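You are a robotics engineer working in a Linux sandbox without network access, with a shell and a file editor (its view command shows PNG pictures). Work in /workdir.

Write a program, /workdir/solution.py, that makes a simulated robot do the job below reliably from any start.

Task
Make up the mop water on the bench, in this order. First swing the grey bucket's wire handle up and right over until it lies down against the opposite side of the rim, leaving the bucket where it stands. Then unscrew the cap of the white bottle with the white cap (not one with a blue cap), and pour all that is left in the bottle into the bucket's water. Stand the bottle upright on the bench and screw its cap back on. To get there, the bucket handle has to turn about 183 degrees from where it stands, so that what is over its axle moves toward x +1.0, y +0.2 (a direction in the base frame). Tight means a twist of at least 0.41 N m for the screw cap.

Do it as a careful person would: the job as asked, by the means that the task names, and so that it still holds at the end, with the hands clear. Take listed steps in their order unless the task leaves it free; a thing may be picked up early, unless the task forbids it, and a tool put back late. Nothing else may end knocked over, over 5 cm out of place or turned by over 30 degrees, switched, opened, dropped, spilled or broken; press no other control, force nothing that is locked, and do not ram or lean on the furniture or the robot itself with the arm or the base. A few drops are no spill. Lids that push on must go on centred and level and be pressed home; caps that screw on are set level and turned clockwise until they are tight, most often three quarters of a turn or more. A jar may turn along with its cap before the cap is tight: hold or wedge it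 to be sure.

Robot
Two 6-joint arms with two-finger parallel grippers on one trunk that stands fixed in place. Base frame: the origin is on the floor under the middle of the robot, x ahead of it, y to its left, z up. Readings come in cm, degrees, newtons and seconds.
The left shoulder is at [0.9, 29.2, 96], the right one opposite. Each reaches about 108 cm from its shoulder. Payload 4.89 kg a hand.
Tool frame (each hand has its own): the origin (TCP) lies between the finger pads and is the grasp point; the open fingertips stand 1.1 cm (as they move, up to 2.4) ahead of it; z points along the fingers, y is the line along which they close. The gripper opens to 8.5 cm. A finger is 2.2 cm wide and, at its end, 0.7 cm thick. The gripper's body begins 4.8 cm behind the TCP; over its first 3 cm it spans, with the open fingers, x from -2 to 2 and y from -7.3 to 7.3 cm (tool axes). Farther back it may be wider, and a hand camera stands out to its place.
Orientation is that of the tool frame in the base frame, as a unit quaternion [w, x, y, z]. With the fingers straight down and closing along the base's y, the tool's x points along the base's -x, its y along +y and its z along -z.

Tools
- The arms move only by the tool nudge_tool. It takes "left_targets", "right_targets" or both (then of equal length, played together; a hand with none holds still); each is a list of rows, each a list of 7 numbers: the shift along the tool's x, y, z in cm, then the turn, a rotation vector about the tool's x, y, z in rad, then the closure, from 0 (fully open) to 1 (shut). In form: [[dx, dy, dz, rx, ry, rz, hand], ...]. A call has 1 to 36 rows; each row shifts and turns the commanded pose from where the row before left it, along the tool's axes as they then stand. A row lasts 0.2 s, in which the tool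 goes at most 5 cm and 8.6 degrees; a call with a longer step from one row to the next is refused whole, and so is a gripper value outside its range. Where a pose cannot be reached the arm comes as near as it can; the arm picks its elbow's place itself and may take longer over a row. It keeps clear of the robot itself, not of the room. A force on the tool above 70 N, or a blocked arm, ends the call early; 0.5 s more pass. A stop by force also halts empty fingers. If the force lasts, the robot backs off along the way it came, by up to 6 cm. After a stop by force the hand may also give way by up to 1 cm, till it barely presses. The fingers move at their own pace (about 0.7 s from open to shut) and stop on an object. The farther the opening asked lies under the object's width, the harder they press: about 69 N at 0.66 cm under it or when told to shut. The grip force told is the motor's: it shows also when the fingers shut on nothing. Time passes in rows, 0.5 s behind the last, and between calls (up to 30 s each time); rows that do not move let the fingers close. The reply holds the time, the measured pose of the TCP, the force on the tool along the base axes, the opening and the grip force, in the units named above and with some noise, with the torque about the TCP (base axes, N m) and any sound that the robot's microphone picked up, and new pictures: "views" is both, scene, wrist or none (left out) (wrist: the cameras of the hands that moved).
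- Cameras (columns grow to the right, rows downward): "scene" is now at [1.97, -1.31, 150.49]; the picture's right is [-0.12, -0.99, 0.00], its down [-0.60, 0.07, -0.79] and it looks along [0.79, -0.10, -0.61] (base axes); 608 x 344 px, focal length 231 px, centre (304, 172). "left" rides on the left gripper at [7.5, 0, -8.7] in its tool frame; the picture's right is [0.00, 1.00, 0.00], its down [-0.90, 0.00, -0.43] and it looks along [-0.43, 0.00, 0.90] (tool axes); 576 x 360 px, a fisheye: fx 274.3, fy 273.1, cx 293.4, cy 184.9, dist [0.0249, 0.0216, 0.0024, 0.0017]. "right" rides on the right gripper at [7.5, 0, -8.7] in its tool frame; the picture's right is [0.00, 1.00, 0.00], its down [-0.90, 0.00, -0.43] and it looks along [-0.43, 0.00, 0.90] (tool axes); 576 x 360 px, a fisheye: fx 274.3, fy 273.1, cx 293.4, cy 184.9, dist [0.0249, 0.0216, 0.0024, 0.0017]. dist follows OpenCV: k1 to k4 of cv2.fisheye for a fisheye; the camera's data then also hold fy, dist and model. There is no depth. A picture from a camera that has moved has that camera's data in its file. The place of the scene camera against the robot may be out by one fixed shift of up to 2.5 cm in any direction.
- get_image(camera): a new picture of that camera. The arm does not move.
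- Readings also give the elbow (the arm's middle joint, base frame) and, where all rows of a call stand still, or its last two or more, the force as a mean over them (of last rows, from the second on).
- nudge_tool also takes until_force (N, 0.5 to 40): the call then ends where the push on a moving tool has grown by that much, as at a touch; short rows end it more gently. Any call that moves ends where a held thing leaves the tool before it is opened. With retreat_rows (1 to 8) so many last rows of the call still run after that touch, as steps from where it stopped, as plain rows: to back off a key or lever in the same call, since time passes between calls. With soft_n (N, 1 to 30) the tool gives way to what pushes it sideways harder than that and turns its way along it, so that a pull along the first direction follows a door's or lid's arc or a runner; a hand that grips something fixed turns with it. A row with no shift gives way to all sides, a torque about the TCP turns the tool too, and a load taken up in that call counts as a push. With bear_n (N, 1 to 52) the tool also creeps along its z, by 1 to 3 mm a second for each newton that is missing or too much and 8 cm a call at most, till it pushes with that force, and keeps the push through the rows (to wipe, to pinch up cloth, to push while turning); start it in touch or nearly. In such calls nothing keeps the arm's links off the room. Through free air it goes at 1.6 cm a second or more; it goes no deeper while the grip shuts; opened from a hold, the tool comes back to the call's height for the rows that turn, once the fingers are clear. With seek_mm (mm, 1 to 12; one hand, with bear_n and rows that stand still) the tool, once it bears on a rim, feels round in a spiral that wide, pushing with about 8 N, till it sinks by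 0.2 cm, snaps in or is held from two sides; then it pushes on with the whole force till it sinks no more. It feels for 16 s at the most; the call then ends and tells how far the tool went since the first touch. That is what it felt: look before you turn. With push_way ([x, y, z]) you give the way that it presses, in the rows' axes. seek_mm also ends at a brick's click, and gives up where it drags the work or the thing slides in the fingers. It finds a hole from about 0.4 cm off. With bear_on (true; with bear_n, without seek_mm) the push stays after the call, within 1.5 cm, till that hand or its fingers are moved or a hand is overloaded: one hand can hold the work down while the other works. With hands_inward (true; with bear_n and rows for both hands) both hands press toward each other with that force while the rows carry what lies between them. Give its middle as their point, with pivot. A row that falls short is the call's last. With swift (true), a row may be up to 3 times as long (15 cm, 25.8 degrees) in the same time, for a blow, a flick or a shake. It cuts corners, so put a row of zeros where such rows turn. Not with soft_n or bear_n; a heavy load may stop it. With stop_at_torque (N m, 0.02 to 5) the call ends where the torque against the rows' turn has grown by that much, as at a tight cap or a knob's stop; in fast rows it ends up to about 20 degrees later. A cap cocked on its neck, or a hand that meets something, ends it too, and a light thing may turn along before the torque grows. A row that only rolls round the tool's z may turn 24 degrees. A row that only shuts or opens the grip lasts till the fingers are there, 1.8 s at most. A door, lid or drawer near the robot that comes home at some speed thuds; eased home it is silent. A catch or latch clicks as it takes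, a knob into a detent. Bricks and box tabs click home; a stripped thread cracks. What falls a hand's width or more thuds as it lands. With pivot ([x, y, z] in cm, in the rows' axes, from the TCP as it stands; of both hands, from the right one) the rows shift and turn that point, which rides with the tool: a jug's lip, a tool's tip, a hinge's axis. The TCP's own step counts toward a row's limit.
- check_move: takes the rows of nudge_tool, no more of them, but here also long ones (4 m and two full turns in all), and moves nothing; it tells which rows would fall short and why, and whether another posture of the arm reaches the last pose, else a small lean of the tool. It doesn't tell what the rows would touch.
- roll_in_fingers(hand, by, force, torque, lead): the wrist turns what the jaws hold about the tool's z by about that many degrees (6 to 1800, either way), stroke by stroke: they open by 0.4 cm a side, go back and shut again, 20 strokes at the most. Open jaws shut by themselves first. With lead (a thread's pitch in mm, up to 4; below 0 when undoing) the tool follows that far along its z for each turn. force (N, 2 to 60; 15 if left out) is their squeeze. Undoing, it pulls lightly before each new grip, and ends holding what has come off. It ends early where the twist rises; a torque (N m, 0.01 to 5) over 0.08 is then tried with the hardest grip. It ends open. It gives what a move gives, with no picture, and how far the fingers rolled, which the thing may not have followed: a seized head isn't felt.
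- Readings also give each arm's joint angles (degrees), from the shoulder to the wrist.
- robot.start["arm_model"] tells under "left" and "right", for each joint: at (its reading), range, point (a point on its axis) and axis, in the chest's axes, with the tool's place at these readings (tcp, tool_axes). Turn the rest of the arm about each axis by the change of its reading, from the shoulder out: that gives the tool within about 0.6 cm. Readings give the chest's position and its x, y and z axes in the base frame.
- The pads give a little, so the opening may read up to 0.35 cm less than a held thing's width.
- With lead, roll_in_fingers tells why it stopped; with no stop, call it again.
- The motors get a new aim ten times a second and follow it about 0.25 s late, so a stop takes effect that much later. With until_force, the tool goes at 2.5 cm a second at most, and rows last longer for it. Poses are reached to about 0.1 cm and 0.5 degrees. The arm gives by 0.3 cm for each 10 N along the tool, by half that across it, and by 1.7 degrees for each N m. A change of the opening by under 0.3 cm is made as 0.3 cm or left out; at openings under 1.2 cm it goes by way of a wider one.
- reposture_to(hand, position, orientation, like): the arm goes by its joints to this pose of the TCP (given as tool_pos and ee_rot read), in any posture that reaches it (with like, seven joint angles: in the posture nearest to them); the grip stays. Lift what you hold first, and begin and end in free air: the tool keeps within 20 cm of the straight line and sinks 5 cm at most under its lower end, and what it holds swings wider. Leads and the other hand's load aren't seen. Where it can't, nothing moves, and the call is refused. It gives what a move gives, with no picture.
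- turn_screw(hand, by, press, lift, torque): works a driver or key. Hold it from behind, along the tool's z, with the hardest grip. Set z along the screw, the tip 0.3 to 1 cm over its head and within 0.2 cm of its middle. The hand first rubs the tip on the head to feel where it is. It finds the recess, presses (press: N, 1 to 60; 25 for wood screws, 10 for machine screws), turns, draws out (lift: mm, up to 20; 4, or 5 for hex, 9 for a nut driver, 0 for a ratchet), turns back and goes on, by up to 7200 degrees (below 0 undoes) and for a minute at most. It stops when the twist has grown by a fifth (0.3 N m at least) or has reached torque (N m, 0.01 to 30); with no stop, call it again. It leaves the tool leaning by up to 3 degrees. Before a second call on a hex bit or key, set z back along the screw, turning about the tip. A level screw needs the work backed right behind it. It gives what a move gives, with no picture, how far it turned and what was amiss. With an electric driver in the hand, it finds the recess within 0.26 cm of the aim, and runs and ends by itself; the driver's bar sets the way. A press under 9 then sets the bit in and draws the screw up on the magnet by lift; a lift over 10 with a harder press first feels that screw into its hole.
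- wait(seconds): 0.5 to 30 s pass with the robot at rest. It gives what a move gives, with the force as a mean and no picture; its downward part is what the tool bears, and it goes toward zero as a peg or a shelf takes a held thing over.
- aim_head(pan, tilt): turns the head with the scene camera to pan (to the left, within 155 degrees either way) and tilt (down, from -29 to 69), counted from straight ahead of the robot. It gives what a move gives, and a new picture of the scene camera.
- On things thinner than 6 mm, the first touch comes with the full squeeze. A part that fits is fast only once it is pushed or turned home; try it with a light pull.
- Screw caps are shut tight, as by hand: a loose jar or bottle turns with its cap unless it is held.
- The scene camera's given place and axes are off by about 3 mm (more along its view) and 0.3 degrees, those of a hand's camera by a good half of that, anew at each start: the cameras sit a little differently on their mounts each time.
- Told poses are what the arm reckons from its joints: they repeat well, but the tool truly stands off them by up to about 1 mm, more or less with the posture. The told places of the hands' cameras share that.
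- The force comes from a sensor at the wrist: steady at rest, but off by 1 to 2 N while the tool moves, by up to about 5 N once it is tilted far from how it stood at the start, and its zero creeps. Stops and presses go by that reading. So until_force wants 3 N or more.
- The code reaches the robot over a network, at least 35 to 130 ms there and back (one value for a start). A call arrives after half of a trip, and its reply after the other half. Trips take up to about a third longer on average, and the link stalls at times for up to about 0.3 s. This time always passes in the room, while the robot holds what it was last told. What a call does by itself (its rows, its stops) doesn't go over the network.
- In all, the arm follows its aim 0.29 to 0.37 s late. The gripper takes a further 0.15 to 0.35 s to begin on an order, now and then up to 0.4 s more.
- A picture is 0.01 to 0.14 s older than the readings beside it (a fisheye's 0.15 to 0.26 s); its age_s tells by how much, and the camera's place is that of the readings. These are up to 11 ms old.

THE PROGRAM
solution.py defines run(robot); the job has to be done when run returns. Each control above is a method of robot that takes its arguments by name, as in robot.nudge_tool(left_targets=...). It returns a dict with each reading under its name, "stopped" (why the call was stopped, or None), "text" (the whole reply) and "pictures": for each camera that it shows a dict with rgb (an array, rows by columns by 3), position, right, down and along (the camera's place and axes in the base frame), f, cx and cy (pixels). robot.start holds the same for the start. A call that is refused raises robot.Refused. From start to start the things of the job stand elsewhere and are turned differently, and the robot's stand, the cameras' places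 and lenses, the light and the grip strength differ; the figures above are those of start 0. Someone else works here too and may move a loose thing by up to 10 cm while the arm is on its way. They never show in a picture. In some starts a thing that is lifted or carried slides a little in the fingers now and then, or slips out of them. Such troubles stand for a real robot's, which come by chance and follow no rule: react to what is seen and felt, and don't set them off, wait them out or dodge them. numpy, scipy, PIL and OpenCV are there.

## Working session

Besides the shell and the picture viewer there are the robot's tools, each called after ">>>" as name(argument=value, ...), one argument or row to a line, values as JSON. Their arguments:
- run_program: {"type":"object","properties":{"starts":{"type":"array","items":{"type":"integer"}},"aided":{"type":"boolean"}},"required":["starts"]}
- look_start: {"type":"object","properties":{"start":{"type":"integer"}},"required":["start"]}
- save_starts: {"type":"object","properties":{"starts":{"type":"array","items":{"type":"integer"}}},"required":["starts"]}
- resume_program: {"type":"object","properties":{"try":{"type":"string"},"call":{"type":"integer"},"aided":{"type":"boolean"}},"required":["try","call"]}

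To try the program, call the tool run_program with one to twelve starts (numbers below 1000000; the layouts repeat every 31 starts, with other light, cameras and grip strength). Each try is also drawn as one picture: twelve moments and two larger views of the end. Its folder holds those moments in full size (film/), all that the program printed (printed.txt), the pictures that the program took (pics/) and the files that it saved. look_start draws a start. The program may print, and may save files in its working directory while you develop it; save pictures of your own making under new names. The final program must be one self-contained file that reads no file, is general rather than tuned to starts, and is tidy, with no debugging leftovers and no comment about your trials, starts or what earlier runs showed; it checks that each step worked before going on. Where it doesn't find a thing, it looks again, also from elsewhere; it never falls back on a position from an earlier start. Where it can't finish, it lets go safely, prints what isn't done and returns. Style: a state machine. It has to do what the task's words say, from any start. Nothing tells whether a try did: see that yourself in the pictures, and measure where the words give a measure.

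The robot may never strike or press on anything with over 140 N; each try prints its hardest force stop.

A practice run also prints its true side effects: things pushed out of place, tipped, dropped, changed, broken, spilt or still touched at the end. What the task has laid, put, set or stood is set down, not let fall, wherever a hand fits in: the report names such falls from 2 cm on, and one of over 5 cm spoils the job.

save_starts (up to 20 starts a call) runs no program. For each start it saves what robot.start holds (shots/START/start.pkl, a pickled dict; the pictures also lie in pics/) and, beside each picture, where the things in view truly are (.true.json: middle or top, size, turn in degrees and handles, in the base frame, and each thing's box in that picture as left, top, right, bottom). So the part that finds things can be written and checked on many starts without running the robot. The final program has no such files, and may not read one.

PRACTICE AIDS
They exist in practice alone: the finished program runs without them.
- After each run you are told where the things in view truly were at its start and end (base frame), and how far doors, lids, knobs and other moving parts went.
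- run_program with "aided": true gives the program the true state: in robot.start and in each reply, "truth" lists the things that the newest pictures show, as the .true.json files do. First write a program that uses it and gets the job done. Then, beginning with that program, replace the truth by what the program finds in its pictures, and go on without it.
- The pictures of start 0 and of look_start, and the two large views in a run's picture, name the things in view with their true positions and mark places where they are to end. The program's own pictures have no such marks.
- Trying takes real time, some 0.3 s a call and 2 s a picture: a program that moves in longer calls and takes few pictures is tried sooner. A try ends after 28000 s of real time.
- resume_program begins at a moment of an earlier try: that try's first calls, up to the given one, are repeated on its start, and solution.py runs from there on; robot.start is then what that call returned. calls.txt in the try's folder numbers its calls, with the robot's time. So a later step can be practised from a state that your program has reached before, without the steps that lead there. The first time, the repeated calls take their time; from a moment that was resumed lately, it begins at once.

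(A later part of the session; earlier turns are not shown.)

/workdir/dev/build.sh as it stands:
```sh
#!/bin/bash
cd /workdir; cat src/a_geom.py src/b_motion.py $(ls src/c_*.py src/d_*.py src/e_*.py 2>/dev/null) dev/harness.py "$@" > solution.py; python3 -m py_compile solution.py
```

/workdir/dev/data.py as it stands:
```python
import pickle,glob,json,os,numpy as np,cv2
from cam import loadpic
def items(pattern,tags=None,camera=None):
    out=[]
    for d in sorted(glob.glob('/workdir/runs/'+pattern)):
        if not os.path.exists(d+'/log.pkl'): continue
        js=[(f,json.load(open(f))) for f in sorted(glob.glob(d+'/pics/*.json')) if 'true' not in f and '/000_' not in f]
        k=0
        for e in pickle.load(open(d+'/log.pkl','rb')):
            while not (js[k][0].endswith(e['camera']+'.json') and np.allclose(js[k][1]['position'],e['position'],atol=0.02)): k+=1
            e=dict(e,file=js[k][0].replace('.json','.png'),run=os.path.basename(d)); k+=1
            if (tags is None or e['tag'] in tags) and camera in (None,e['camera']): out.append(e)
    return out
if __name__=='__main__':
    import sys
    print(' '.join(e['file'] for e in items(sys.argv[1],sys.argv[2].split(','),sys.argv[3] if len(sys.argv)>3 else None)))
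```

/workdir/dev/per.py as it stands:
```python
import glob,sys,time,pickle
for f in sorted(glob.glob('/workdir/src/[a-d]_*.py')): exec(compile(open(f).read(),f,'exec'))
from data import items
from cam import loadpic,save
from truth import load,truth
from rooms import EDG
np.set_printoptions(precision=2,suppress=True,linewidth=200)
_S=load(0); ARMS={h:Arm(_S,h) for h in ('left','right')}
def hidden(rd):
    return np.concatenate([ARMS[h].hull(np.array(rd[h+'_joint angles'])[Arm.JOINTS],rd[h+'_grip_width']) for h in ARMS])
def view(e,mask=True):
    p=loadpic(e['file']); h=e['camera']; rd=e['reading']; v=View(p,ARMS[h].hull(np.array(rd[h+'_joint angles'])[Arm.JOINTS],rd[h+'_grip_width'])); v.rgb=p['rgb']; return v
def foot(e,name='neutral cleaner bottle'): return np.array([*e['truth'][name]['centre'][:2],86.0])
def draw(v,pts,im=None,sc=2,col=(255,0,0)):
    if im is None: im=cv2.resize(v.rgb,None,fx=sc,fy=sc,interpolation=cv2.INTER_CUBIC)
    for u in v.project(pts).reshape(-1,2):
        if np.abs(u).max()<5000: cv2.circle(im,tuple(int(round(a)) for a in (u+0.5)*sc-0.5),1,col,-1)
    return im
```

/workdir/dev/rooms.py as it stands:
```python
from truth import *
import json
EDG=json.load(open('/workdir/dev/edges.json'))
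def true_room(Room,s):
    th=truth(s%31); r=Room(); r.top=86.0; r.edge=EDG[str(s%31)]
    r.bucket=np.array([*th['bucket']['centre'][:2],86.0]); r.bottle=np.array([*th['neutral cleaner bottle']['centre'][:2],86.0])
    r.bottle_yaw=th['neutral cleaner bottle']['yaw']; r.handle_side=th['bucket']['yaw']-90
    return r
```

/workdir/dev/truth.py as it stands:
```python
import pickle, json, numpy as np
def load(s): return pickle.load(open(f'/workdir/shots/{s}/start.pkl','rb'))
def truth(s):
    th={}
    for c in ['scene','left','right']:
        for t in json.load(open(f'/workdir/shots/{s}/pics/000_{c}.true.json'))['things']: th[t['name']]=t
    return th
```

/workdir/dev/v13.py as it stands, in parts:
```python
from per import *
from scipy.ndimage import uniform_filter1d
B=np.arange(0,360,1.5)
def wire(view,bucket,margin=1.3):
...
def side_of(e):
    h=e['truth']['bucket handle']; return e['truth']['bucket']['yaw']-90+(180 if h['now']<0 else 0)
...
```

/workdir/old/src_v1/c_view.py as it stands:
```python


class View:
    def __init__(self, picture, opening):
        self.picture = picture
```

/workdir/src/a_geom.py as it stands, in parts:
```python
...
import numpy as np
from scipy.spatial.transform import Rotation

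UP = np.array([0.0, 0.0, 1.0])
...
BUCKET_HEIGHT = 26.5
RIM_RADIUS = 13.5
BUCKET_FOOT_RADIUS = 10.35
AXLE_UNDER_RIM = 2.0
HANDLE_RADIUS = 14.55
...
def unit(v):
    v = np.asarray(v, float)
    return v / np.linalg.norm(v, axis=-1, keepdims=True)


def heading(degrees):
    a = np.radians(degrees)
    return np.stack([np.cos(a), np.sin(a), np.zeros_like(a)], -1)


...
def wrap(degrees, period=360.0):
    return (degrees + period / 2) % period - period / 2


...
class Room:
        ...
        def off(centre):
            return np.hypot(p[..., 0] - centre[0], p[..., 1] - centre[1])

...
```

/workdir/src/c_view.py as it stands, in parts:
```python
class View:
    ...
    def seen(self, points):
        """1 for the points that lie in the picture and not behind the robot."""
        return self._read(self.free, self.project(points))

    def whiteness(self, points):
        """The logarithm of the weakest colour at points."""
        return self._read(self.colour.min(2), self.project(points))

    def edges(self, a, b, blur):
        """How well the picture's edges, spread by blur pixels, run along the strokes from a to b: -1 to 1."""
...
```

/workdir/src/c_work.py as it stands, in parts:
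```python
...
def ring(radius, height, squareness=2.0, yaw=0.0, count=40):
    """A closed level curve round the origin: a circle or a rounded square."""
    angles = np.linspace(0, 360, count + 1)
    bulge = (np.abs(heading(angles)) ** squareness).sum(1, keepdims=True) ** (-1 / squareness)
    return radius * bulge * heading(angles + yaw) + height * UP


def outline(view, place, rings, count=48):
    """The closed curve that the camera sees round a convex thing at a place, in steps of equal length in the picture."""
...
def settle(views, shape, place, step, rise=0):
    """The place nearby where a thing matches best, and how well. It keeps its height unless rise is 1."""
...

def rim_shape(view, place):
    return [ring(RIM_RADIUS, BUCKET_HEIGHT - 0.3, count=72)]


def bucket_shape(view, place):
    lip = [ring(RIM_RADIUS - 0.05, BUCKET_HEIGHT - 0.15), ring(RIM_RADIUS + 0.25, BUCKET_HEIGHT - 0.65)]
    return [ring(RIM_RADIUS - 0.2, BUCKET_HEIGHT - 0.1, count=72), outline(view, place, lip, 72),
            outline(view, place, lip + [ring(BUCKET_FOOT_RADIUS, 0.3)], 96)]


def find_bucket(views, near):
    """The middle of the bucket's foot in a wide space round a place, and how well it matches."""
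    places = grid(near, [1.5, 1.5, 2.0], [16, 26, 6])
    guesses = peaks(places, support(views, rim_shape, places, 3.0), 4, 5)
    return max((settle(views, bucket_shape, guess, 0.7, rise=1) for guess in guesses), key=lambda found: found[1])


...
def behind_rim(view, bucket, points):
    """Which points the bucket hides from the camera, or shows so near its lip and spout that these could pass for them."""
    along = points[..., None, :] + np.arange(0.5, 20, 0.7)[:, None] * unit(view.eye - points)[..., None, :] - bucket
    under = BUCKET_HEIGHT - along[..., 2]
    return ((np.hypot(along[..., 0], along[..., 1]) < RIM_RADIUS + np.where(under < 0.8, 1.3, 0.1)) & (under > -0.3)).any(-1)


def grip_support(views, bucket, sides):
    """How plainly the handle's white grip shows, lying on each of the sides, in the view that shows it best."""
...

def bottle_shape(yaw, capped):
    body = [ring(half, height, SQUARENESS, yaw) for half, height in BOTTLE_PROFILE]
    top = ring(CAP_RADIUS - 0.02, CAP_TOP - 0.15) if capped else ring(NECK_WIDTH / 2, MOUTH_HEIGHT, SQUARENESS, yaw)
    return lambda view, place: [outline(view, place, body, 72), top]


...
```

View /workdir/dev/m.png

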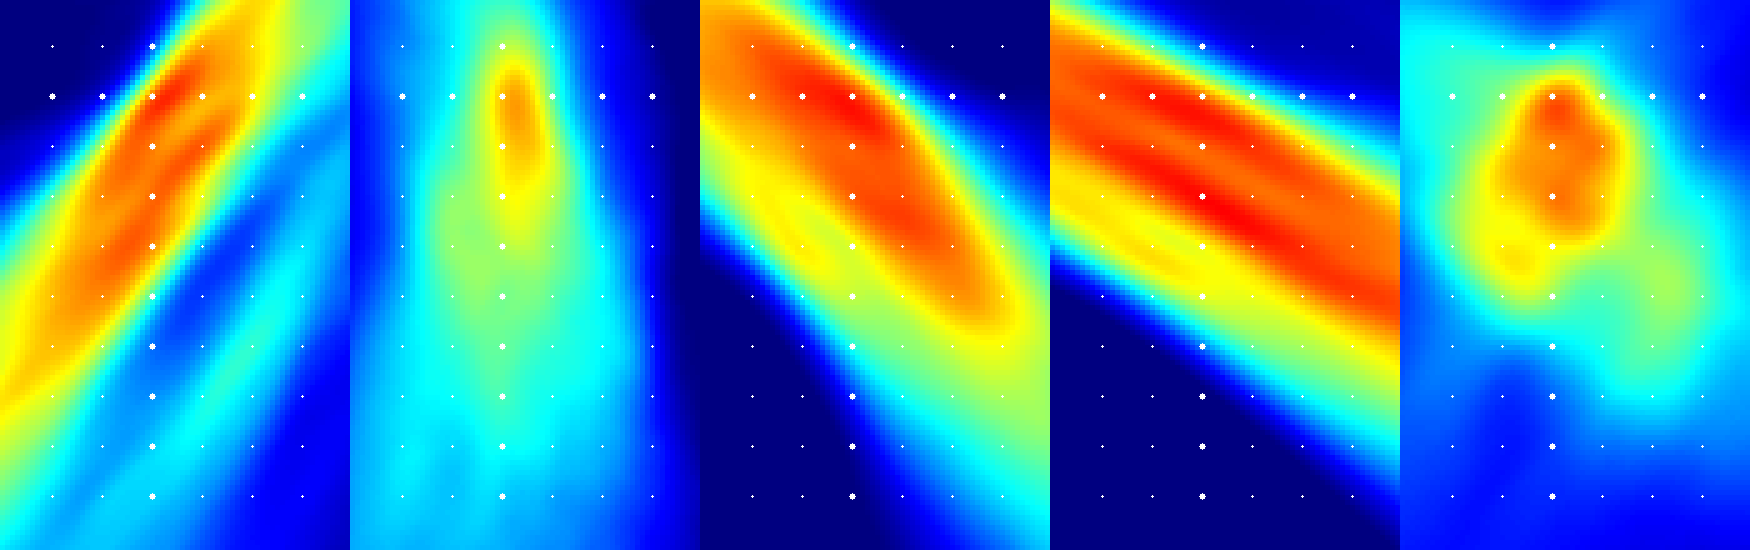

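```bash
cd /workdir/dev; cat > v15.py <<'E'
from per import *
P=[]
for r in sorted({e['run'] for e in items('019*')}):
    es=[e for e in items(r) if e['camera']!='scene' and e['tag']!='recover']
    sv=[e for e in es if e['tag']=='survey']; cl=[e for e in es if e['tag']=='swing_handle']
    P.append((r,[view(e) for e in sv[:2]],[view(e) for e in cl[:1]],foot(sv[1],'bucket'),sv[1]['truth']['bucket']['yaw']-90))
    P.append((r,[view(e) for e in sv[2:4]],[],foot(sv[3],'bucket'),sv[1]['truth']['bucket']['yaw']-90))
for r in sorted({e['run'] for e in items('017*')}):
    es=items(r,['survey','prefork']); tb=foot(es[1],'bucket')
    if len(es)>2: P.append((r,[view(e) for e in es[:2]],[min([view(e) for e in es[2:]],key=lambda v:np.linalg.norm(v.eye-tb))],tb,es[1]['truth']['bucket']['yaw']-90))
def ev(shape,name):
    A,C=[],[]
    for r,sv,cl,tb,side in P:
        R=np.array([heading(side),heading(side+90),UP])
        b0=max((settle(sv,shape,tb+d,0.7,1) for d in ([0.5,-0.3,0.6],[-0.4,0.5,-0.9])),key=lambda f:f[1]); A.append([*(R@(b0[0]-tb)),b0[1]])
        if cl: b1=settle(sv+cl,shape,b0[0],0.4,1); C.append([*(R@(b1[0]-tb)),b1[1]])
    for n,E in (('sv',np.array(A)),('+cl',np.array(C))): print(name,n,'mean',E.mean(0),'sd',E.std(0),'min',E.min(0),'max',E.max(0),flush=True)
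top=ring(13.55,26.42,count=72); low=ring(13.65,25.45,count=72); lip=[ring(13.55,26.42),ring(13.85,25.9)]; ft=[ring(10.35,0.3)]
if __name__=='__main__':
    ev(bucket_shape,'now    ')
    ev(lambda v,p:[top,outline(v,p,lip+ft,96)],'top+out')
    ev(lambda v,p:[top,low,outline(v,p,lip+ft,96)],'two+out')
    ev(lambda v,p:[top,low,ring(13.15,24.85,count=72),outline(v,p,lip+ft,96)],'thr+out')
E
python3 v15.py
```

```text
now     sv mean [ 0.04  0.06 -0.27  0.6 ] sd [0.21 0.2  0.22 0.03] min [-0.46 -0.49 -0.74  0.54] max [0.35 0.58 0.02 0.64]
now     +cl mean [ 0.17  0.04 -0.04  0.57] sd [0.16 0.21 0.21 0.02] min [-0.08 -0.55 -0.64  0.5 ] max [0.57 0.34 0.27 0.59]
top+out sv mean [ 0.04  0.13 -0.29  0.6 ] sd [0.19 0.18 0.32 0.03] min [-0.36 -0.25 -1.13  0.55] max [0.44 0.51 0.08 0.65]
top+out +cl mean [ 0.02  0.12 -0.12  0.57] sd [0.15 0.19 0.2  0.02] min [-0.21 -0.31 -0.73  0.48] max [0.3  0.51 0.15 0.6 ]
two+out sv mean [ 0.02  0.08 -0.05  0.6 ] sd [0.18 0.18 0.14 0.03] min [-0.32 -0.3  -0.34  0.54] max [0.45 0.5  0.2  0.65]
two+out +cl mean [ 0.    0.11 -0.04  0.56] sd [0.15 0.18 0.12 0.02] min [-0.29 -0.3  -0.26  0.48] max [0.31 0.52 0.17 0.59]
thr+out sv mean [ 0.02  0.08 -0.06  0.58] sd [0.17 0.18 0.16 0.03] min [-0.32 -0.3  -0.38  0.52] max [0.37 0.5  0.22 0.63]
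thr+out +cl mean [ 0.02  0.11 -0.03  0.54] sd [0.14 0.16 0.11 0.02] min [-0.3  -0.23 -0.26  0.47] max [0.27 0.5  0.2  0.56]
```

```bash
cd /workdir; python3 - <<'E'
s=open('src/c_work.py').read()
a=s.index('def rim_shape'); b=s.index('def find_bucket')
s=s[:a]+'''def rim_shape(view, place):
    return [ring(RIM_RADIUS + 0.1, BUCKET_HEIGHT - 0.5, count=72)]


def bucket_shape(view, place):
    top, under, widest, foot = (ring(*edge, count=72) for edge in BUCKET_EDGES)
    return [top, under, outline(view, place, [top, widest, foot], 96)]


'''+s[b:]
s=s.replace('''def bottle_shape''','''def wire_support(views, bucket, bearings):
    """The evidence for the handle's wire at bearings all round the bucket: against it below 0, and 0 where no view shows."""
    core = bucket + HANDLE_RADIUS * heading(bearings) + (BUCKET_HEIGHT - AXLE_UNDER_RIM - 0.3) * UP
    run, total, count = heading(bearings + 90), 0, 0
    for view in views:
        across, scores = unit(np.cross(run, view.eye - core)), []
        for line in (core + slack * across for slack in np.linspace(-0.75, 0.75, 11)):
            flanks = [view.whiteness(line) - view.whiteness(line + s * across) for s in (-0.65, 0.65)]
            borders = [view.edges(at - 0.2 * run, at + 0.2 * run, 1.0) for at in (line - 0.3 * across, line + 0.3 * across)]
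            scores.append(uniform_filter1d(np.clip(4 * np.minimum(*flanks), -0.4, 1) + np.minimum(*borders), 5, mode="wrap"))
        shown = view.seen(core) * ~behind_rim(view, bucket, core)
        total, count = total + shown * (np.clip(np.max(scores, 0), 0, 1.2) - 0.55), count + shown
    return total / np.maximum(count, 1)


def find_handle(views, bucket):
    """The side on which the handle lies, and how many degrees that may be off."""
    sides = np.arange(0, 360, 1.5)
    spanned = np.abs(wrap(sides - sides[:, None])) < 89
    scores = spanned @ wire_support(views, bucket, sides) / 120 + 0.2 * np.maximum(grip_support(views, bucket, sides), 0.3)
    side = sides[scores.argmax()]
    return side, np.abs(wrap(sides[scores > scores.max() - 0.03] - side)).max()


def bottle_shape''',1)
open('src/c_work.py','w').write(s)
s=open('src/a_geom.py').read()
s=s.replace("BUCKET_FOOT_RADIUS = 10.35\n","BUCKET_EDGES = [(13.55, 26.42), (13.65, 25.45), (13.85, 25.9), (10.35, 0.3)]\n").replace("from scipy.spatial","from scipy.ndimage import uniform_filter1d\nfrom scipy.spatial")
open('src/a_geom.py','w').write(s)
E
cd dev; cat > v16.py <<'E'
from per import *
from v13 import side_of
for r in sorted({e['run'] for e in items('019*')})+sorted({e['run'] for e in items('017*')}):
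    es=[e for e in items(r) if e['camera']!='scene' and e['tag'] in('survey','find_handle','swing_handle')][:9]
    o=r; vs=[]; last=None
    for k,e in enumerate(es):
        if e['tag']=='survey' and last!='survey': vs=[]; o+=f' || {wrap(side_of(e)):.0f}:'
        vs.append(view(e)); last=e['tag']
        if len(vs)==2: b,sc=find_bucket(vs,np.array([66,0,86.])); o+=f' {np.abs(b-foot(e,"bucket")).max():.1f}'
        if len(vs)>=2: s,d=find_handle(vs,b); o+=f' {e["tag"][:2]} {wrap(s-side_of(e)):.0f}±{d:.0f}'
    print(o,flush=True)
E
python3 v16.py
```

```text
019_start100 || -94: 0.4 su -0±3 sw -0±3 || 86: 0.3 su -0±18 sw -0±14 || 86: 0.3 su 4±20 sw 2±15
019_start101 || -98: 0.2 su 0±3 sw 0±3 || 83: 0.2 su 12±12
019_start104 || -93: 0.3 su 2±3 sw 2±3 || 87: 0.3 su -38±15 fi -38±15 fi -38±15 fi 3±4
019_start106 || -165: 0.2 su -2±3 sw -2±3 || 16: 0.1 su -1±15 fi -1±12 fi 4±14 fi 16±18 fi 0±9
019_start108 || -13: 0.2 su -2±10 fi -0±12 fi -2±8 fi -2±8 fi -2±6 fi -2±8 fi -5±8 || -13:
019_start109 || -156: 0.2 su 0±3 sw 0±3 || 24: 0.1 su -9±28 fi -9±28 fi 8±3 fi 8±3 fi 8±3
019_start115 || -78: 0.4 su 2±2 sw 2±2 || 102: 0.5 su -80±16 fi -69±33 fi -69±33 fi -69±33 fi 0±3
019_start118 || -172: 0.1 su -0±3 sw -0±3 || 8: 0.1 su 4±18 fi 1±16 fi 1±16 fi 2±15 fi 1±9
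019_start124 || -169: 0.1 su 1±2 sw 1±2 || 12: 0.1 su -6±32 fi -6±16 fi -6±16 fi -8±21 fi -6±18
019_start139 || -13: 0.2 su -4±10 fi -0±10 fi -0±6 fi -0±6 fi -0±10 fi -0±12 fi -5±9 || -13:
019_start149 || -172: 0.3 su -0±3 sw -0±3 || -172: 0.1 su -0±3 sw -0±4 || 9: 0.1 su 4±18 fi -3±12
019_start155 || -169: 0.2 su 1±2 sw 1±2 || 12: 0.2 su 6±18 fi 0±14 fi 0±18 fi 3±21 fi 0±18
017_start11 || -93: 0.3 su -2±2
017_start13 || -165: 0.5 su -2±3
017_start20 || -90: 0.1 su 2±3
017_start22 || -78: 0.1 su 2±2
017_start25 || -172: 0.2 su 1±3
017_start27 || -89: 0.4 su 0±3
017_start29 || -81: 0.2 su 0±2
017_start3 || -84: 0.1 su 0±3
017_start36 || -90: 0.2 su 0±2
017_start46 || -13: 0.4 su -0±12
017_start47 || -156: 0.3 su 0±3
017_start9 || -101: 0.4 su 0±2
```

```bash
cd /workdir && ls && wc -l src/*.py dev/*.py && cat src/a_geom.py
```

```text
__pycache__
dev
old
pics
runs
shots
solution.py
src
start0
   242 src/a_geom.py
   172 src/b_motion.py
    55 src/c_view.py
   170 src/c_work.py
   169 src/d_plans.py
   378 src/e_job.py
    24 dev/a1.py
    37 dev/a2.py
    38 dev/a3.py
    22 dev/c1.py
    17 dev/c2.py
    41 dev/cam.py
    15 dev/cat.py
    16 dev/data.py
    23 dev/e1.py
    29 dev/e2.py
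    37 dev/e3.py
    33 dev/e4.py
    20 dev/e5.py
    14 dev/e6.py
    19 dev/e7.py
    18 dev/e8.py
    14 dev/edges.py
    45 dev/harness.py
    13 dev/k1.py
    27 dev/k2.py
    25 dev/k3.py
    11 dev/k4.py
     4 dev/lay.py
    11 dev/mont.py
    29 dev/p1.py
    11 dev/p2.py
    10 dev/p3.py
    17 dev/p4.py
    17 dev/p5.py
     9 dev/p6.py
    12 dev/p7.py
     7 dev/p8.py
    18 dev/per.py
     8 dev/rooms.py
    10 dev/summ.py
    10 dev/t1.py
     7 dev/truth.py
     5 dev/v1.py
    26 dev/v10.py
     6 dev/v11.py
     8 dev/v12.py
    26 dev/v13.py
    23 dev/v14.py
    23 dev/v15.py
    11 dev/v16.py
    10 dev/v2.py
    23 dev/v3.py
     8 dev/v4.py
    12 dev/v5.py
    27 dev/v6.py
     7 dev/v7.py
    13 dev/v8.py
     6 dev/v9.py
    62 dev/xlib.py
  2200 total
from collections import Counter
from itertools import cycle, product

import cv2
import numpy as np
from scipy.ndimage import uniform_filter1d
from scipy.spatial.transform import Rotation

UP = np.array([0.0, 0.0, 1.0])
AHEAD = np.array([1.0, 0.0, 0.0])
NOBODY = np.zeros((0, 4))

# The gripper (cm).
FULL_OPENING = 8.5
HALF_FINGER = 1.1
CAMERA_PLACE = np.array([7.5, 0.0, -8.7])

# The things of the job (cm).
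BUCKET_HEIGHT = 26.5
RIM_RADIUS = 13.5
BUCKET_EDGES = [(13.55, 26.42), (13.65, 25.45), (13.85, 25.9), (10.35, 0.3)]
AXLE_UNDER_RIM = 2.0
HANDLE_RADIUS = 14.55
HANDLE_REST = -3.0
GRIP_RADIUS = 0.85
GRIP_LENGTH = 9.2
BOTTLE_WIDTH = 6.8
SQUARENESS = 3.7
BOTTLE_PROFILE = [(3.4, 0.4), (3.4, 17.4), (2.8, 18.55), (1.17, 19.25)]
NECK_WIDTH = 2.24
MOUTH_HEIGHT = 21.2
NECK_PROFILE = [(NECK_WIDTH / 2, 19.4), (NECK_WIDTH / 2, MOUTH_HEIGHT)]
CAP_TOP = 21.5
CAP_RADIUS = 1.7
CAP_WIDTH = 2 * CAP_RADIUS
CAP_HEIGHT = 1.8


def unit(v):
    v = np.asarray(v, float)
    return v / np.linalg.norm(v, axis=-1, keepdims=True)


def heading(degrees):
    a = np.radians(degrees)
    return np.stack([np.cos(a), np.sin(a), np.zeros_like(a)], -1)


def bearing(v):
    return np.degrees(np.arctan2(v[..., 1], v[..., 0]))


def wrap(degrees, period=360.0):
    return (degrees + period / 2) % period - period / 2


def turn(axis, degrees):
    return Rotation.from_rotvec(unit(axis) * np.radians(degrees)).as_matrix()


def rotation_vector(R):
    return Rotation.from_matrix(R).as_rotvec()


def axes(z, x):
    """Tool axes with z as given and x as near to the given one as can be."""
    z = unit(z)
    x = unit(x - z * np.dot(x, z))
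    return np.column_stack([x, np.cross(z, x), z])


def pose(p, R):
    T = np.eye(4)
    T[:3, :3], T[:3, 3] = R, p
    return T


def shifted(T, d):
    return pose(T[:3, 3] + d, T[:3, :3])


def backed(T, distance):
    return shifted(T, -distance * T[:3, 2])


def between(T0, T1, step=2.0, angle=5.0):
    """Poses on the straight way from T0 (left out) to T1."""
    d = T1[:3, 3] - T0[:3, 3]
    v = rotation_vector(T0[:3, :3].T @ T1[:3, :3])
    n = max(1, int(np.ceil(max(np.linalg.norm(d) / step, np.degrees(np.linalg.norm(v)) / angle) - 1e-6)))
    s = np.arange(1, n + 1)[:, None] / n
    out = np.tile(np.eye(4), (n, 1, 1))
    out[:, :3, :3] = T0[:3, :3] @ Rotation.from_rotvec(s * v).as_matrix()
    out[:, :3, 3] = T0[:3, 3] + s * d
    return out


def through(corners, step=2.0, angle=5.0):
    return np.concatenate([between(a, b, step, angle) for a, b in zip(corners, corners[1:])])


def fingertip(opening):
    """How far the fingertips stand ahead of the TCP at an opening."""
    return 1.1 + 0.93 * (np.sqrt(5.7 ** 2 - (opening / 2 - 0.5) ** 2) - 4.29)


class Arm:
    """Closed-form kinematics of one arm and a hull of spheres round it."""

    JOINTS = [0, 1, 3, 4, 5, 6]

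    def __init__(self, start, hand):
        model = start["arm_model"][hand]
        point = np.array(model["point"]) + start["chest position"]
        normal = np.array(model["axis"][1])
        flat = lambda v: np.linalg.norm(v - normal * (v @ normal))
        self.side = np.sign(model["axis"][0][2])
        self.base = point[0]
        self.upper = flat(point[3] - point[0])
        self.fore = flat(point[4] - point[3])
        self.offset = abs((point[5] - point[0]) @ normal)
        along = np.array(model["tool_axes"][2])
        reach = np.array(model["tcp"]) + start["chest position"] - point[5]
        self.hand = reach @ along
        self.wrist = np.linalg.norm(reach - along * self.hand)
        self.low, self.high = np.array(model["range"])[self.JOINTS].T

    def _links(self, q):
        q1, q2, q3, q4, q5, q6 = np.radians(np.moveaxis(q, -1, 0))[..., None]
        out = np.cos(q1) * AHEAD + self.side * np.sin(q1) * np.array([0, 1, 0])
        inward = self.side * np.cross(UP, out)
        pitch = q2 + q3 - q4
        elbow = self.base + self.upper * (np.sin(q2) * out + np.cos(q2) * UP)
        fore = elbow + self.fore * (np.sin(q2 + q3) * out + np.cos(q2 + q3) * UP)
        link = np.cos(pitch) * out - np.sin(pitch) * UP
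        wrist = fore + self.offset * inward + self.wrist * link
        z = np.cos(q5) * inward - np.sin(q5) * (np.sin(pitch) * out + np.cos(pitch) * UP)
        x = self.side * np.sin(q6) * np.cross(link, z) - np.cos(q6) * link
        T = np.zeros(q.shape[:-1] + (4, 4))
        T[..., :3, :] = np.stack([x, np.cross(z, x), z, wrist + self.hand * z], -1)
        T[..., 3, 3] = 1
        return T, elbow, fore, wrist, inward, link

    def forward(self, q):
        return self._links(np.asarray(q, float))[0]

    def inverse(self, T, flip):
        """Joint angles for poses T, the wrist bent to the side flip (1 or -1); NaN out of reach."""
        x, z = T[..., :3, 0], T[..., :3, 2]
        w = T[..., :3, 3] - self.hand * z - self.base
        dot = lambda a, b: (a * b).sum(-1)
        with np.errstate(invalid="ignore", divide="ignore"):
            q1 = self.side * np.radians(bearing(w)) - np.arcsin(self.offset / np.hypot(w[..., 0], w[..., 1]))
            out = heading(np.degrees(self.side * q1))
            q5 = flip * np.arccos(np.clip(self.side * dot(np.cross(UP, out), z), -1, 1))
            pitch = np.arctan2(-flip * dot(z, out), -flip * z[..., 2])
            r = dot(w, out) - self.wrist * np.cos(pitch)
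            h = w[..., 2] + self.wrist * np.sin(pitch)
            q3 = np.arccos((r * r + h * h - self.upper ** 2 - self.fore ** 2) / (2 * self.upper * self.fore))
            q2 = np.arctan2(r, h) - np.arctan2(self.fore * np.sin(q3), self.upper + self.fore * np.cos(q3))
        link = np.cos(pitch)[..., None] * out - np.sin(pitch)[..., None] * UP
        q6 = np.arctan2(self.side * dot(x, np.cross(link, z)), -dot(x, link))
        q = np.degrees(np.stack([q1, q2, q3, q2 + q3 - pitch, q5, q6], -1))
        middle = (self.low + self.high) / 2
        return middle + wrap(q - middle)

    def ease(self, q):
        """Degrees by which a run of postures stays off the joints' ends and singular postures."""
        room = np.minimum(q - self.low, self.high - q).min(-1)
        room = np.minimum(room, np.minimum(q[..., 2] - 10, np.abs(q[..., 4]) - 12))
        room = np.nan_to_num(room, nan=-90.0).min(-1)
        jump = np.nan_to_num(np.abs(np.diff(q, axis=-2, prepend=q[..., :1, :]))).max((-1, -2))
        return np.where(jump > 40, -90.0, room)

    def hull(self, q, opening, fingers=True):
        """Spheres (x, y, z, radius) round the arm, the hand and its camera."""
        T, elbow, fore, wrist, inward, link = self._links(q)
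        z, shoulder = T[..., :3, 2], self.base + self.offset * inward
        bend = fore + self.offset * inward
        rods = [(shoulder, elbow + self.offset * inward, 6.5, 6), (elbow, elbow + 17 * inward, 6.8, 3),
                (elbow, fore, 4.8, 9), (fore - 3 * inward, bend, 4.8, 4), (bend - 3 * link, wrist, 4.8, 4),
                (wrist - 3 * z, wrist + 14.5 * z, 4.6, 5)]
        parts = []
        for a, b, radius, count in rods:
            centres = a[..., None, :] + np.linspace(0, 1, count)[:, None] * (b - a)[..., None, :]
            parts.append(np.concatenate([centres, np.full(centres.shape[:-1] + (1,), radius)], -1))
        half, tip = opening / 2, fingertip(opening)
        local = [(8.0, 0, -10.2, 3.3), (4.5, 0, -11.5, 2.5), (-3.5, 0, -10.5, 2.2)]
        for s in (-1, 1):
            local += [(0, s * 4.3, -8.2, 2.2), (0, s * (half + 1.4), tip - 6.5, 1.8), (0, s * (half + 1.2), tip - 4.4, 1.5)]
            if fingers:
                local += [(0, s * (half + 0.4), tip - d, 1.1) for d in (0.8, 2.4)]
        return np.concatenate(parts + [placed(T, np.array(local))], -2)

    def own_gap(self, spheres):
        """The least gap between the hand and the two long links of its own arm; the robot wants more for its fingers."""
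        links, hand = spheres[..., :18, None, :], spheres[..., None, 29:, :]
        gaps = np.linalg.norm(links[..., :3] - hand[..., :3], axis=-1) - links[..., 3] - hand[..., 3]
        gaps[..., :5] += 2.0
        gaps[..., 5:] -= 2.0
        return np.nan_to_num(gaps, nan=-90.0).min((-1, -2, -3))


def placed(T, spheres):
    """Spheres given in the tool's axes, in the base frame."""
    centres = np.einsum("...ij,kj->...ki", T[..., :3, :3], spheres[:, :3]) + T[..., None, :3, 3]
    return np.concatenate([centres, np.broadcast_to(spheres[:, 3:], centres.shape[:-1] + (1,))], -1)


class Room:
    """What has been seen so far, and the free space that it leaves."""

    def __init__(self):
        self.top = self.edge = self.bucket = self.bottle = None
        self.handle_side = self.bottle_yaw = None

    @property
    def axle(self):
        return self.bucket + (BUCKET_HEIGHT - AXLE_UNDER_RIM) * UP

    def clearance(self, spheres, bottle=True, others=None):
        """The least gap between runs of spheres and other spheres, the bench and what stands on it, as far as known."""
        p, radius = spheres[..., :3], spheres[..., 3]

        def corner(a, b):
            return np.hypot(np.maximum(a, 0), np.maximum(b, 0)) + np.minimum(np.maximum(a, b), 0)

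        def off(centre):
            return np.hypot(p[..., 0] - centre[0], p[..., 1] - centre[1])

        gaps = [np.full(radius.shape, 90.0)]
        if others is not None:
            gaps.append((np.linalg.norm(p[..., None, :] - others[:, :3], axis=-1) - others[:, 3]).min(-1))
        if self.bucket is not None:
            depth, height, r = p[..., 0] - self.edge, p[..., 2] - self.top, off(self.bucket)
            gaps += [corner(-depth, height), corner(-depth - 4, height + 6), corner(48 - depth, height - 90),
                     corner(r - RIM_RADIUS + 0.12 * (BUCKET_HEIGHT - height), height - BUCKET_HEIGHT),
                     np.hypot(r - RIM_RADIUS - 0.4, height - BUCKET_HEIGHT + 2.0) - 1.7]
        if bottle and self.bottle is not None:
            height, r = p[..., 2] - self.top, off(self.bottle)
            gaps += [corner(r - 4.3, height - CAP_TOP + 3), corner(r - CAP_RADIUS, height - CAP_TOP)]
        return np.nan_to_num(np.min(gaps, 0) - radius, nan=-90.0).min((-1, -2))
```

```bash
cd /workdir && cat src/b_motion.py src/c_view.py
```

```text
class Trouble(Exception):
    """A step cannot be carried out as planned."""


class Body:
    """The robot's two hands: their readings, their aims and collision-checked travel."""

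    OTHER = {"left": "right", "right": "left"}
    TRUNK = np.array([(-8, 0, z, 3.5) for z in range(84, 147, 5)] + [(-2, y, 152, 7) for y in (-5, 0, 5)]
                     + [(3, y, 70, 12) for y in range(-48, 49, 12)])

    def __init__(self, robot, room):
        self.robot, self.room, self.reading = robot, room, robot.start
        self.arm = {hand: Arm(robot.start, hand) for hand in self.OTHER}
        self.aim = {hand: self.pose(hand) for hand in self.OTHER}
        self.opening = {hand: FULL_OPENING for hand in self.OTHER}

    def pose(self, hand):
        w, *xyz = self.reading[hand + "_ee_rot"]
        return pose(self.reading[hand + "_tool_pos"], Rotation.from_quat([*xyz, w]).as_matrix())

    def joints(self, hand):
        return np.array(self.reading[hand + "_joint angles"])[Arm.JOINTS]

    def flip(self, hand):
        return np.sign(self.joints(hand)[4])

    def width(self, hand):
        return self.reading[hand + "_grip_width"]

    def force(self, hand):
        return np.array(self.reading[hand + "_force"])

    def holds(self, hand, width):
        return self.reading[hand + "_grip_force"] > 5 and abs(self.width(hand) - width) < 0.55

    def picture(self, camera):
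        self.rest(0.5)
        picture = self.robot.get_image(camera=camera)["pictures"][camera]
        return View(picture, self.hull(camera) if camera in self.arm else NOBODY)

    def rest(self, seconds):
        self.reading = self.robot.wait(seconds=seconds)

    def follow(self, hand, path, openings=None, **options):
        """Take the tool through poses, one row each. Tells why it stopped early, if it did."""
        openings = np.broadcast_to(self.opening[hand] if openings is None else openings, len(path))
        for first in range(0, len(path), 36):
            rows, T = [], self.aim[hand]
            for goal, opening in zip(path[first:first + 36], openings[first:]):
                step = np.linalg.inv(T) @ goal
                rows.append([*step[:3, 3].tolist(), *rotation_vector(step[:3, :3]).tolist(),
                             float(np.clip(1 - opening / FULL_OPENING, 0, 1))])
                T, self.opening[hand] = goal, opening
            self.reading = self.robot.nudge_tool(**{hand + "_targets": rows}, views="none", **options)
            stopped, now = self.reading["stopped"], self.pose(hand)
            miss = np.linalg.norm(now[:3, 3] - T[:3, 3])
            if not stopped and "bear_n" not in options:
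                if miss > 1.5 or np.linalg.norm(rotation_vector(now[:3, :3].T @ T[:3, :3])) > 0.1:
                    stopped = "the pose is out of reach"
                elif miss > 0.15 and np.linalg.norm(self.force(hand)) < 6:
                    T = pose(now[:3, 3], T[:3, :3])
            self.aim[hand] = now if stopped or "bear_n" in options else T
            if stopped:
                return stopped
        return None

    def move(self, hand, *corners, step=3.0, angle=7.0, **options):
        """Go straight from pose to pose. Tells why it stopped early, if it did."""
        return self.follow(hand, through([self.aim[hand], *corners], step, angle), **options)

    def go(self, hand, *corners, **options):
        """The same, where nothing should stop the hand."""
        stopped = self.move(hand, *corners, **options)
        if stopped:
            raise Trouble("the %s hand was stopped: %s" % (hand, stopped))

    def grip(self, hand, opening):
        self.follow(hand, [self.aim[hand]], opening)

    def roll(self, hand, **options):
        """Turn what the fingers hold, stroke by stroke. Tells why it stopped."""
        self.reading = self.robot.roll_in_fingers(hand=hand, **options)
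        self.aim[hand] = self.pose(hand)
        self.opening[hand] = 0.0 if self.reading[hand + "_grip_force"] > 5 else self.width(hand)
        return self.reading["stopped"] or ""

    def rolled(self, hand, T, angle):
        """The pose T, turned about the tool's z till the last joint stands at an angle."""
        arm = self.arm[hand]
        return pose(T[:3, 3], T[:3, :3] @ turn([0, 0, 1], arm.side * (angle - arm.inverse(T, self.flip(hand))[5])))

    def spin(self, hand, angle):
        """Turn the hand on the spot till its last joint stands at an angle."""
        angles = np.linspace(self.joints(hand)[5], angle, 4)[1:]
        self.go(hand, *(self.rolled(hand, self.aim[hand], a) for a in angles), angle=18)

    def hull(self, hand):
        return self.arm[hand].hull(self.joints(hand), self.width(hand))

    def gap(self, hand, q, opening=None, load=None, fingers=True, bottle=True, others=None):
        """The least room round an arm, with its load, over runs of postures."""
        arm = self.arm[hand]
        spheres = arm.hull(q, self.width(hand) if opening is None else opening, fingers)
        own = arm.own_gap(spheres)
        if load is not None:
            spheres = np.concatenate([spheres, placed(arm.forward(q), load)], -2)
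        others = self.hull(self.OTHER[hand]) if others is None else others
        others = np.concatenate([others + np.outer(others[:, 3] > 4, [0, 0, 0, 1.5]), self.TRUNK])
        return np.minimum(own, self.room.clearance(spheres[..., 3:, :], bottle, others))

    def margin(self, hand, paths, flip=None, **options):
        """How easily the hand can follow runs of poses: room in cm, with 3 degrees of the joints counted as 1."""
        q = self.arm[hand].inverse(paths, flip or self.flip(hand))
        return np.minimum(self.arm[hand].ease(q) / 3, self.gap(hand, q, **options))

    def travel(self, hand, goal, **options):
        """Go through free air to a pose, by the joints."""
        arm = self.arm[hand]
        q0, q1 = self.joints(hand), arm.inverse(goal, self.flip(hand))
        if arm.ease(q1[None]) < 0:
            raise Trouble("the %s hand cannot reach a pose" % hand)
        corners = self._route(hand, q0, q1, **options)
        path = np.concatenate([self._stride(arm, a, b) for a, b in zip(corners, corners[1:])])
        self.go(hand, *path[:-1], goal, step=4.9, angle=8.4)

    def _route(self, hand, q0, q1, **options):
        """Postures from q0 to q1 with free straight ways between them: at most two more, with as much room as is found."""
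        arm, rng = self.arm[hand], np.random.default_rng(0)
        tightest, stiffest = self.gap(hand, np.array([q0, q1]), **options) - 0.5, min(0, arm.ease(q0[None])) - 1

        def free(a, b):
            q = a + np.linspace(0, 1, 15)[:, None] * (b - a)
            return (arm.ease(q) > stiffest and (np.sign(q[:, 4]) == self.flip(hand)).all()
                    and self.gap(hand, q, **options) >= min(wanted, tightest))

        for wanted in (4.0, 2.5, 1.5):
            onward, homeward = [], []
            for spread in np.linspace(0, 50, 250):
                via = (q0 + q1) / 2 + rng.normal(size=6) * [1, 1, 1, 1, 1, 0] * spread
                first, last = free(q0, via), free(via, q1)
                if first and last:
                    return [q0, via, q1]
                onward += [via] * bool(first)
                homeward += [via] * bool(last)
            for a, b in sorted(product(onward[:20], homeward[:20]), key=lambda pair: np.linalg.norm(pair[0] - pair[1])):
                if free(a, b):
                    return [q0, a, b, q1]
        raise Trouble("the %s hand finds no free way" % hand)

    def bend_wrist(self, hand, flip):
        """Bend the wrist to the side flip, high above the bench, by a small move of that joint alone."""
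        if self.flip(hand) == flip:
            return
        before, after = (np.array([-35, -10, 75, 30, 16 * side, 0.0]) for side in (-flip, flip))
        self.travel(hand, self.arm[hand].forward(before))
        goal = self.arm[hand].forward(after)
        *xyz, w = Rotation.from_matrix(goal[:3, :3]).as_quat().tolist()
        self.reading = self.robot.reposture_to(hand=hand, position=goal[:3, 3].tolist(), orientation=[w, *xyz],
                                               like=np.insert(after, 2, 0).tolist())
        self.aim[hand] = self.pose(hand)

    @staticmethod
    def _stride(arm, q0, q1):
        """Poses a row apart along a straight line of the joints."""
        T = arm.forward(q0 + np.linspace(0, 1, 21)[:, None] * (q1 - q0))
        shift = np.linalg.norm(np.diff(T[:, :3, 3], axis=0), axis=1).max()
        spin = np.linalg.norm(rotation_vector(T[:-1, :3, :3].transpose(0, 2, 1) @ T[1:, :3, :3]), axis=1).max()
        count = int(np.ceil(20 * max(shift / 3.8, np.degrees(spin) / 7.0, 1e-3)))
        return arm.forward(q0 + np.linspace(0, 1, count + 1)[1:, None] * (q1 - q0))


class View:
    """A picture with its camera: brightness and edges at the places of points in the room."""

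    def __init__(self, picture, hidden):
        self.eye = np.array(picture["position"], float)
        self.axes = np.array([picture["right"], picture["down"], picture["along"]], float).T
        self.focal = np.array([picture["f"], picture.get("fy", picture["f"])], float)
        self.centre = np.array([picture["cx"], picture["cy"]], float)
        self.dist = picture.get("dist")
        self.colour = cv2.GaussianBlur(np.log(np.asarray(picture["rgb"], np.float32) + 25), (0, 0), 0.8)
        self.free = np.ones(self.colour.shape[:2], np.float32)
        for *centre, radius in hidden:
            sight = centre - self.eye
            if sight @ self.axes[:, 2] > radius:
                size = self.focal[0] * np.arcsin(radius / np.linalg.norm(sight))
                cv2.circle(self.free, self.project(np.array(centre)).astype(int).tolist(), int(size), 0, -1)
        gx, gy = (cv2.Sobel(self.colour, cv2.CV_32F, *order, scale=1 / 8) for order in ((1, 0), (0, 1)))
        self.tensor = np.stack([(gx * gx - gy * gy).mean(2), 2 * (gx * gy).mean(2), (gx * gx + gy * gy).mean(2)], -1)
        self.fields = {}

    def project(self, points):
        d = (points - self.eye) @ self.axes
        if self.dist is None:
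            return self.centre + self.focal * d[..., :2] / np.maximum(d[..., 2:], 1e-3)
        r = np.hypot(d[..., 0], d[..., 1]) + 1e-9
        angle = np.minimum(np.arctan2(r, d[..., 2]), 1.5)
        scale = angle * np.polyval([*self.dist[::-1], 1], angle * angle) / r
        return self.centre + self.focal * d[..., :2] * scale[..., None]

    @staticmethod
    def _read(image, pixels):
        flat = np.resize(pixels.astype(np.float32), (pixels.size // 2048 + 1, 1024, 2))
        values = cv2.remap(image, flat, None, cv2.INTER_LINEAR)
        return values.reshape(-1, *image.shape[2:])[:pixels.size // 2].reshape(pixels.shape[:-1] + image.shape[2:])

    def seen(self, points):
        """1 for the points that lie in the picture and not behind the robot."""
        return self._read(self.free, self.project(points))

    def whiteness(self, points):
        """The logarithm of the weakest colour at points."""
        return self._read(self.colour.min(2), self.project(points))

    def edges(self, a, b, blur):
        """How well the picture's edges, spread by blur pixels, run along the strokes from a to b: -1 to 1."""
        if blur not in self.fields:
            strength = np.sqrt(self.tensor[..., 2:]) + 1e-6
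            field = self.tensor[..., :2] / strength / (strength + 0.025) * self.free[..., None]
            self.fields[blur] = cv2.GaussianBlur(field, (0, 0), blur)
        a, b = self.project(a), self.project(b)
        x, y = np.moveaxis(b - a, -1, 0)
        field = self._read(self.fields[blur], (a + b) / 2)
        return (field[..., 0] * (y * y - x * x) - field[..., 1] * 2 * x * y) / (x * x + y * y + 1e-9)
```

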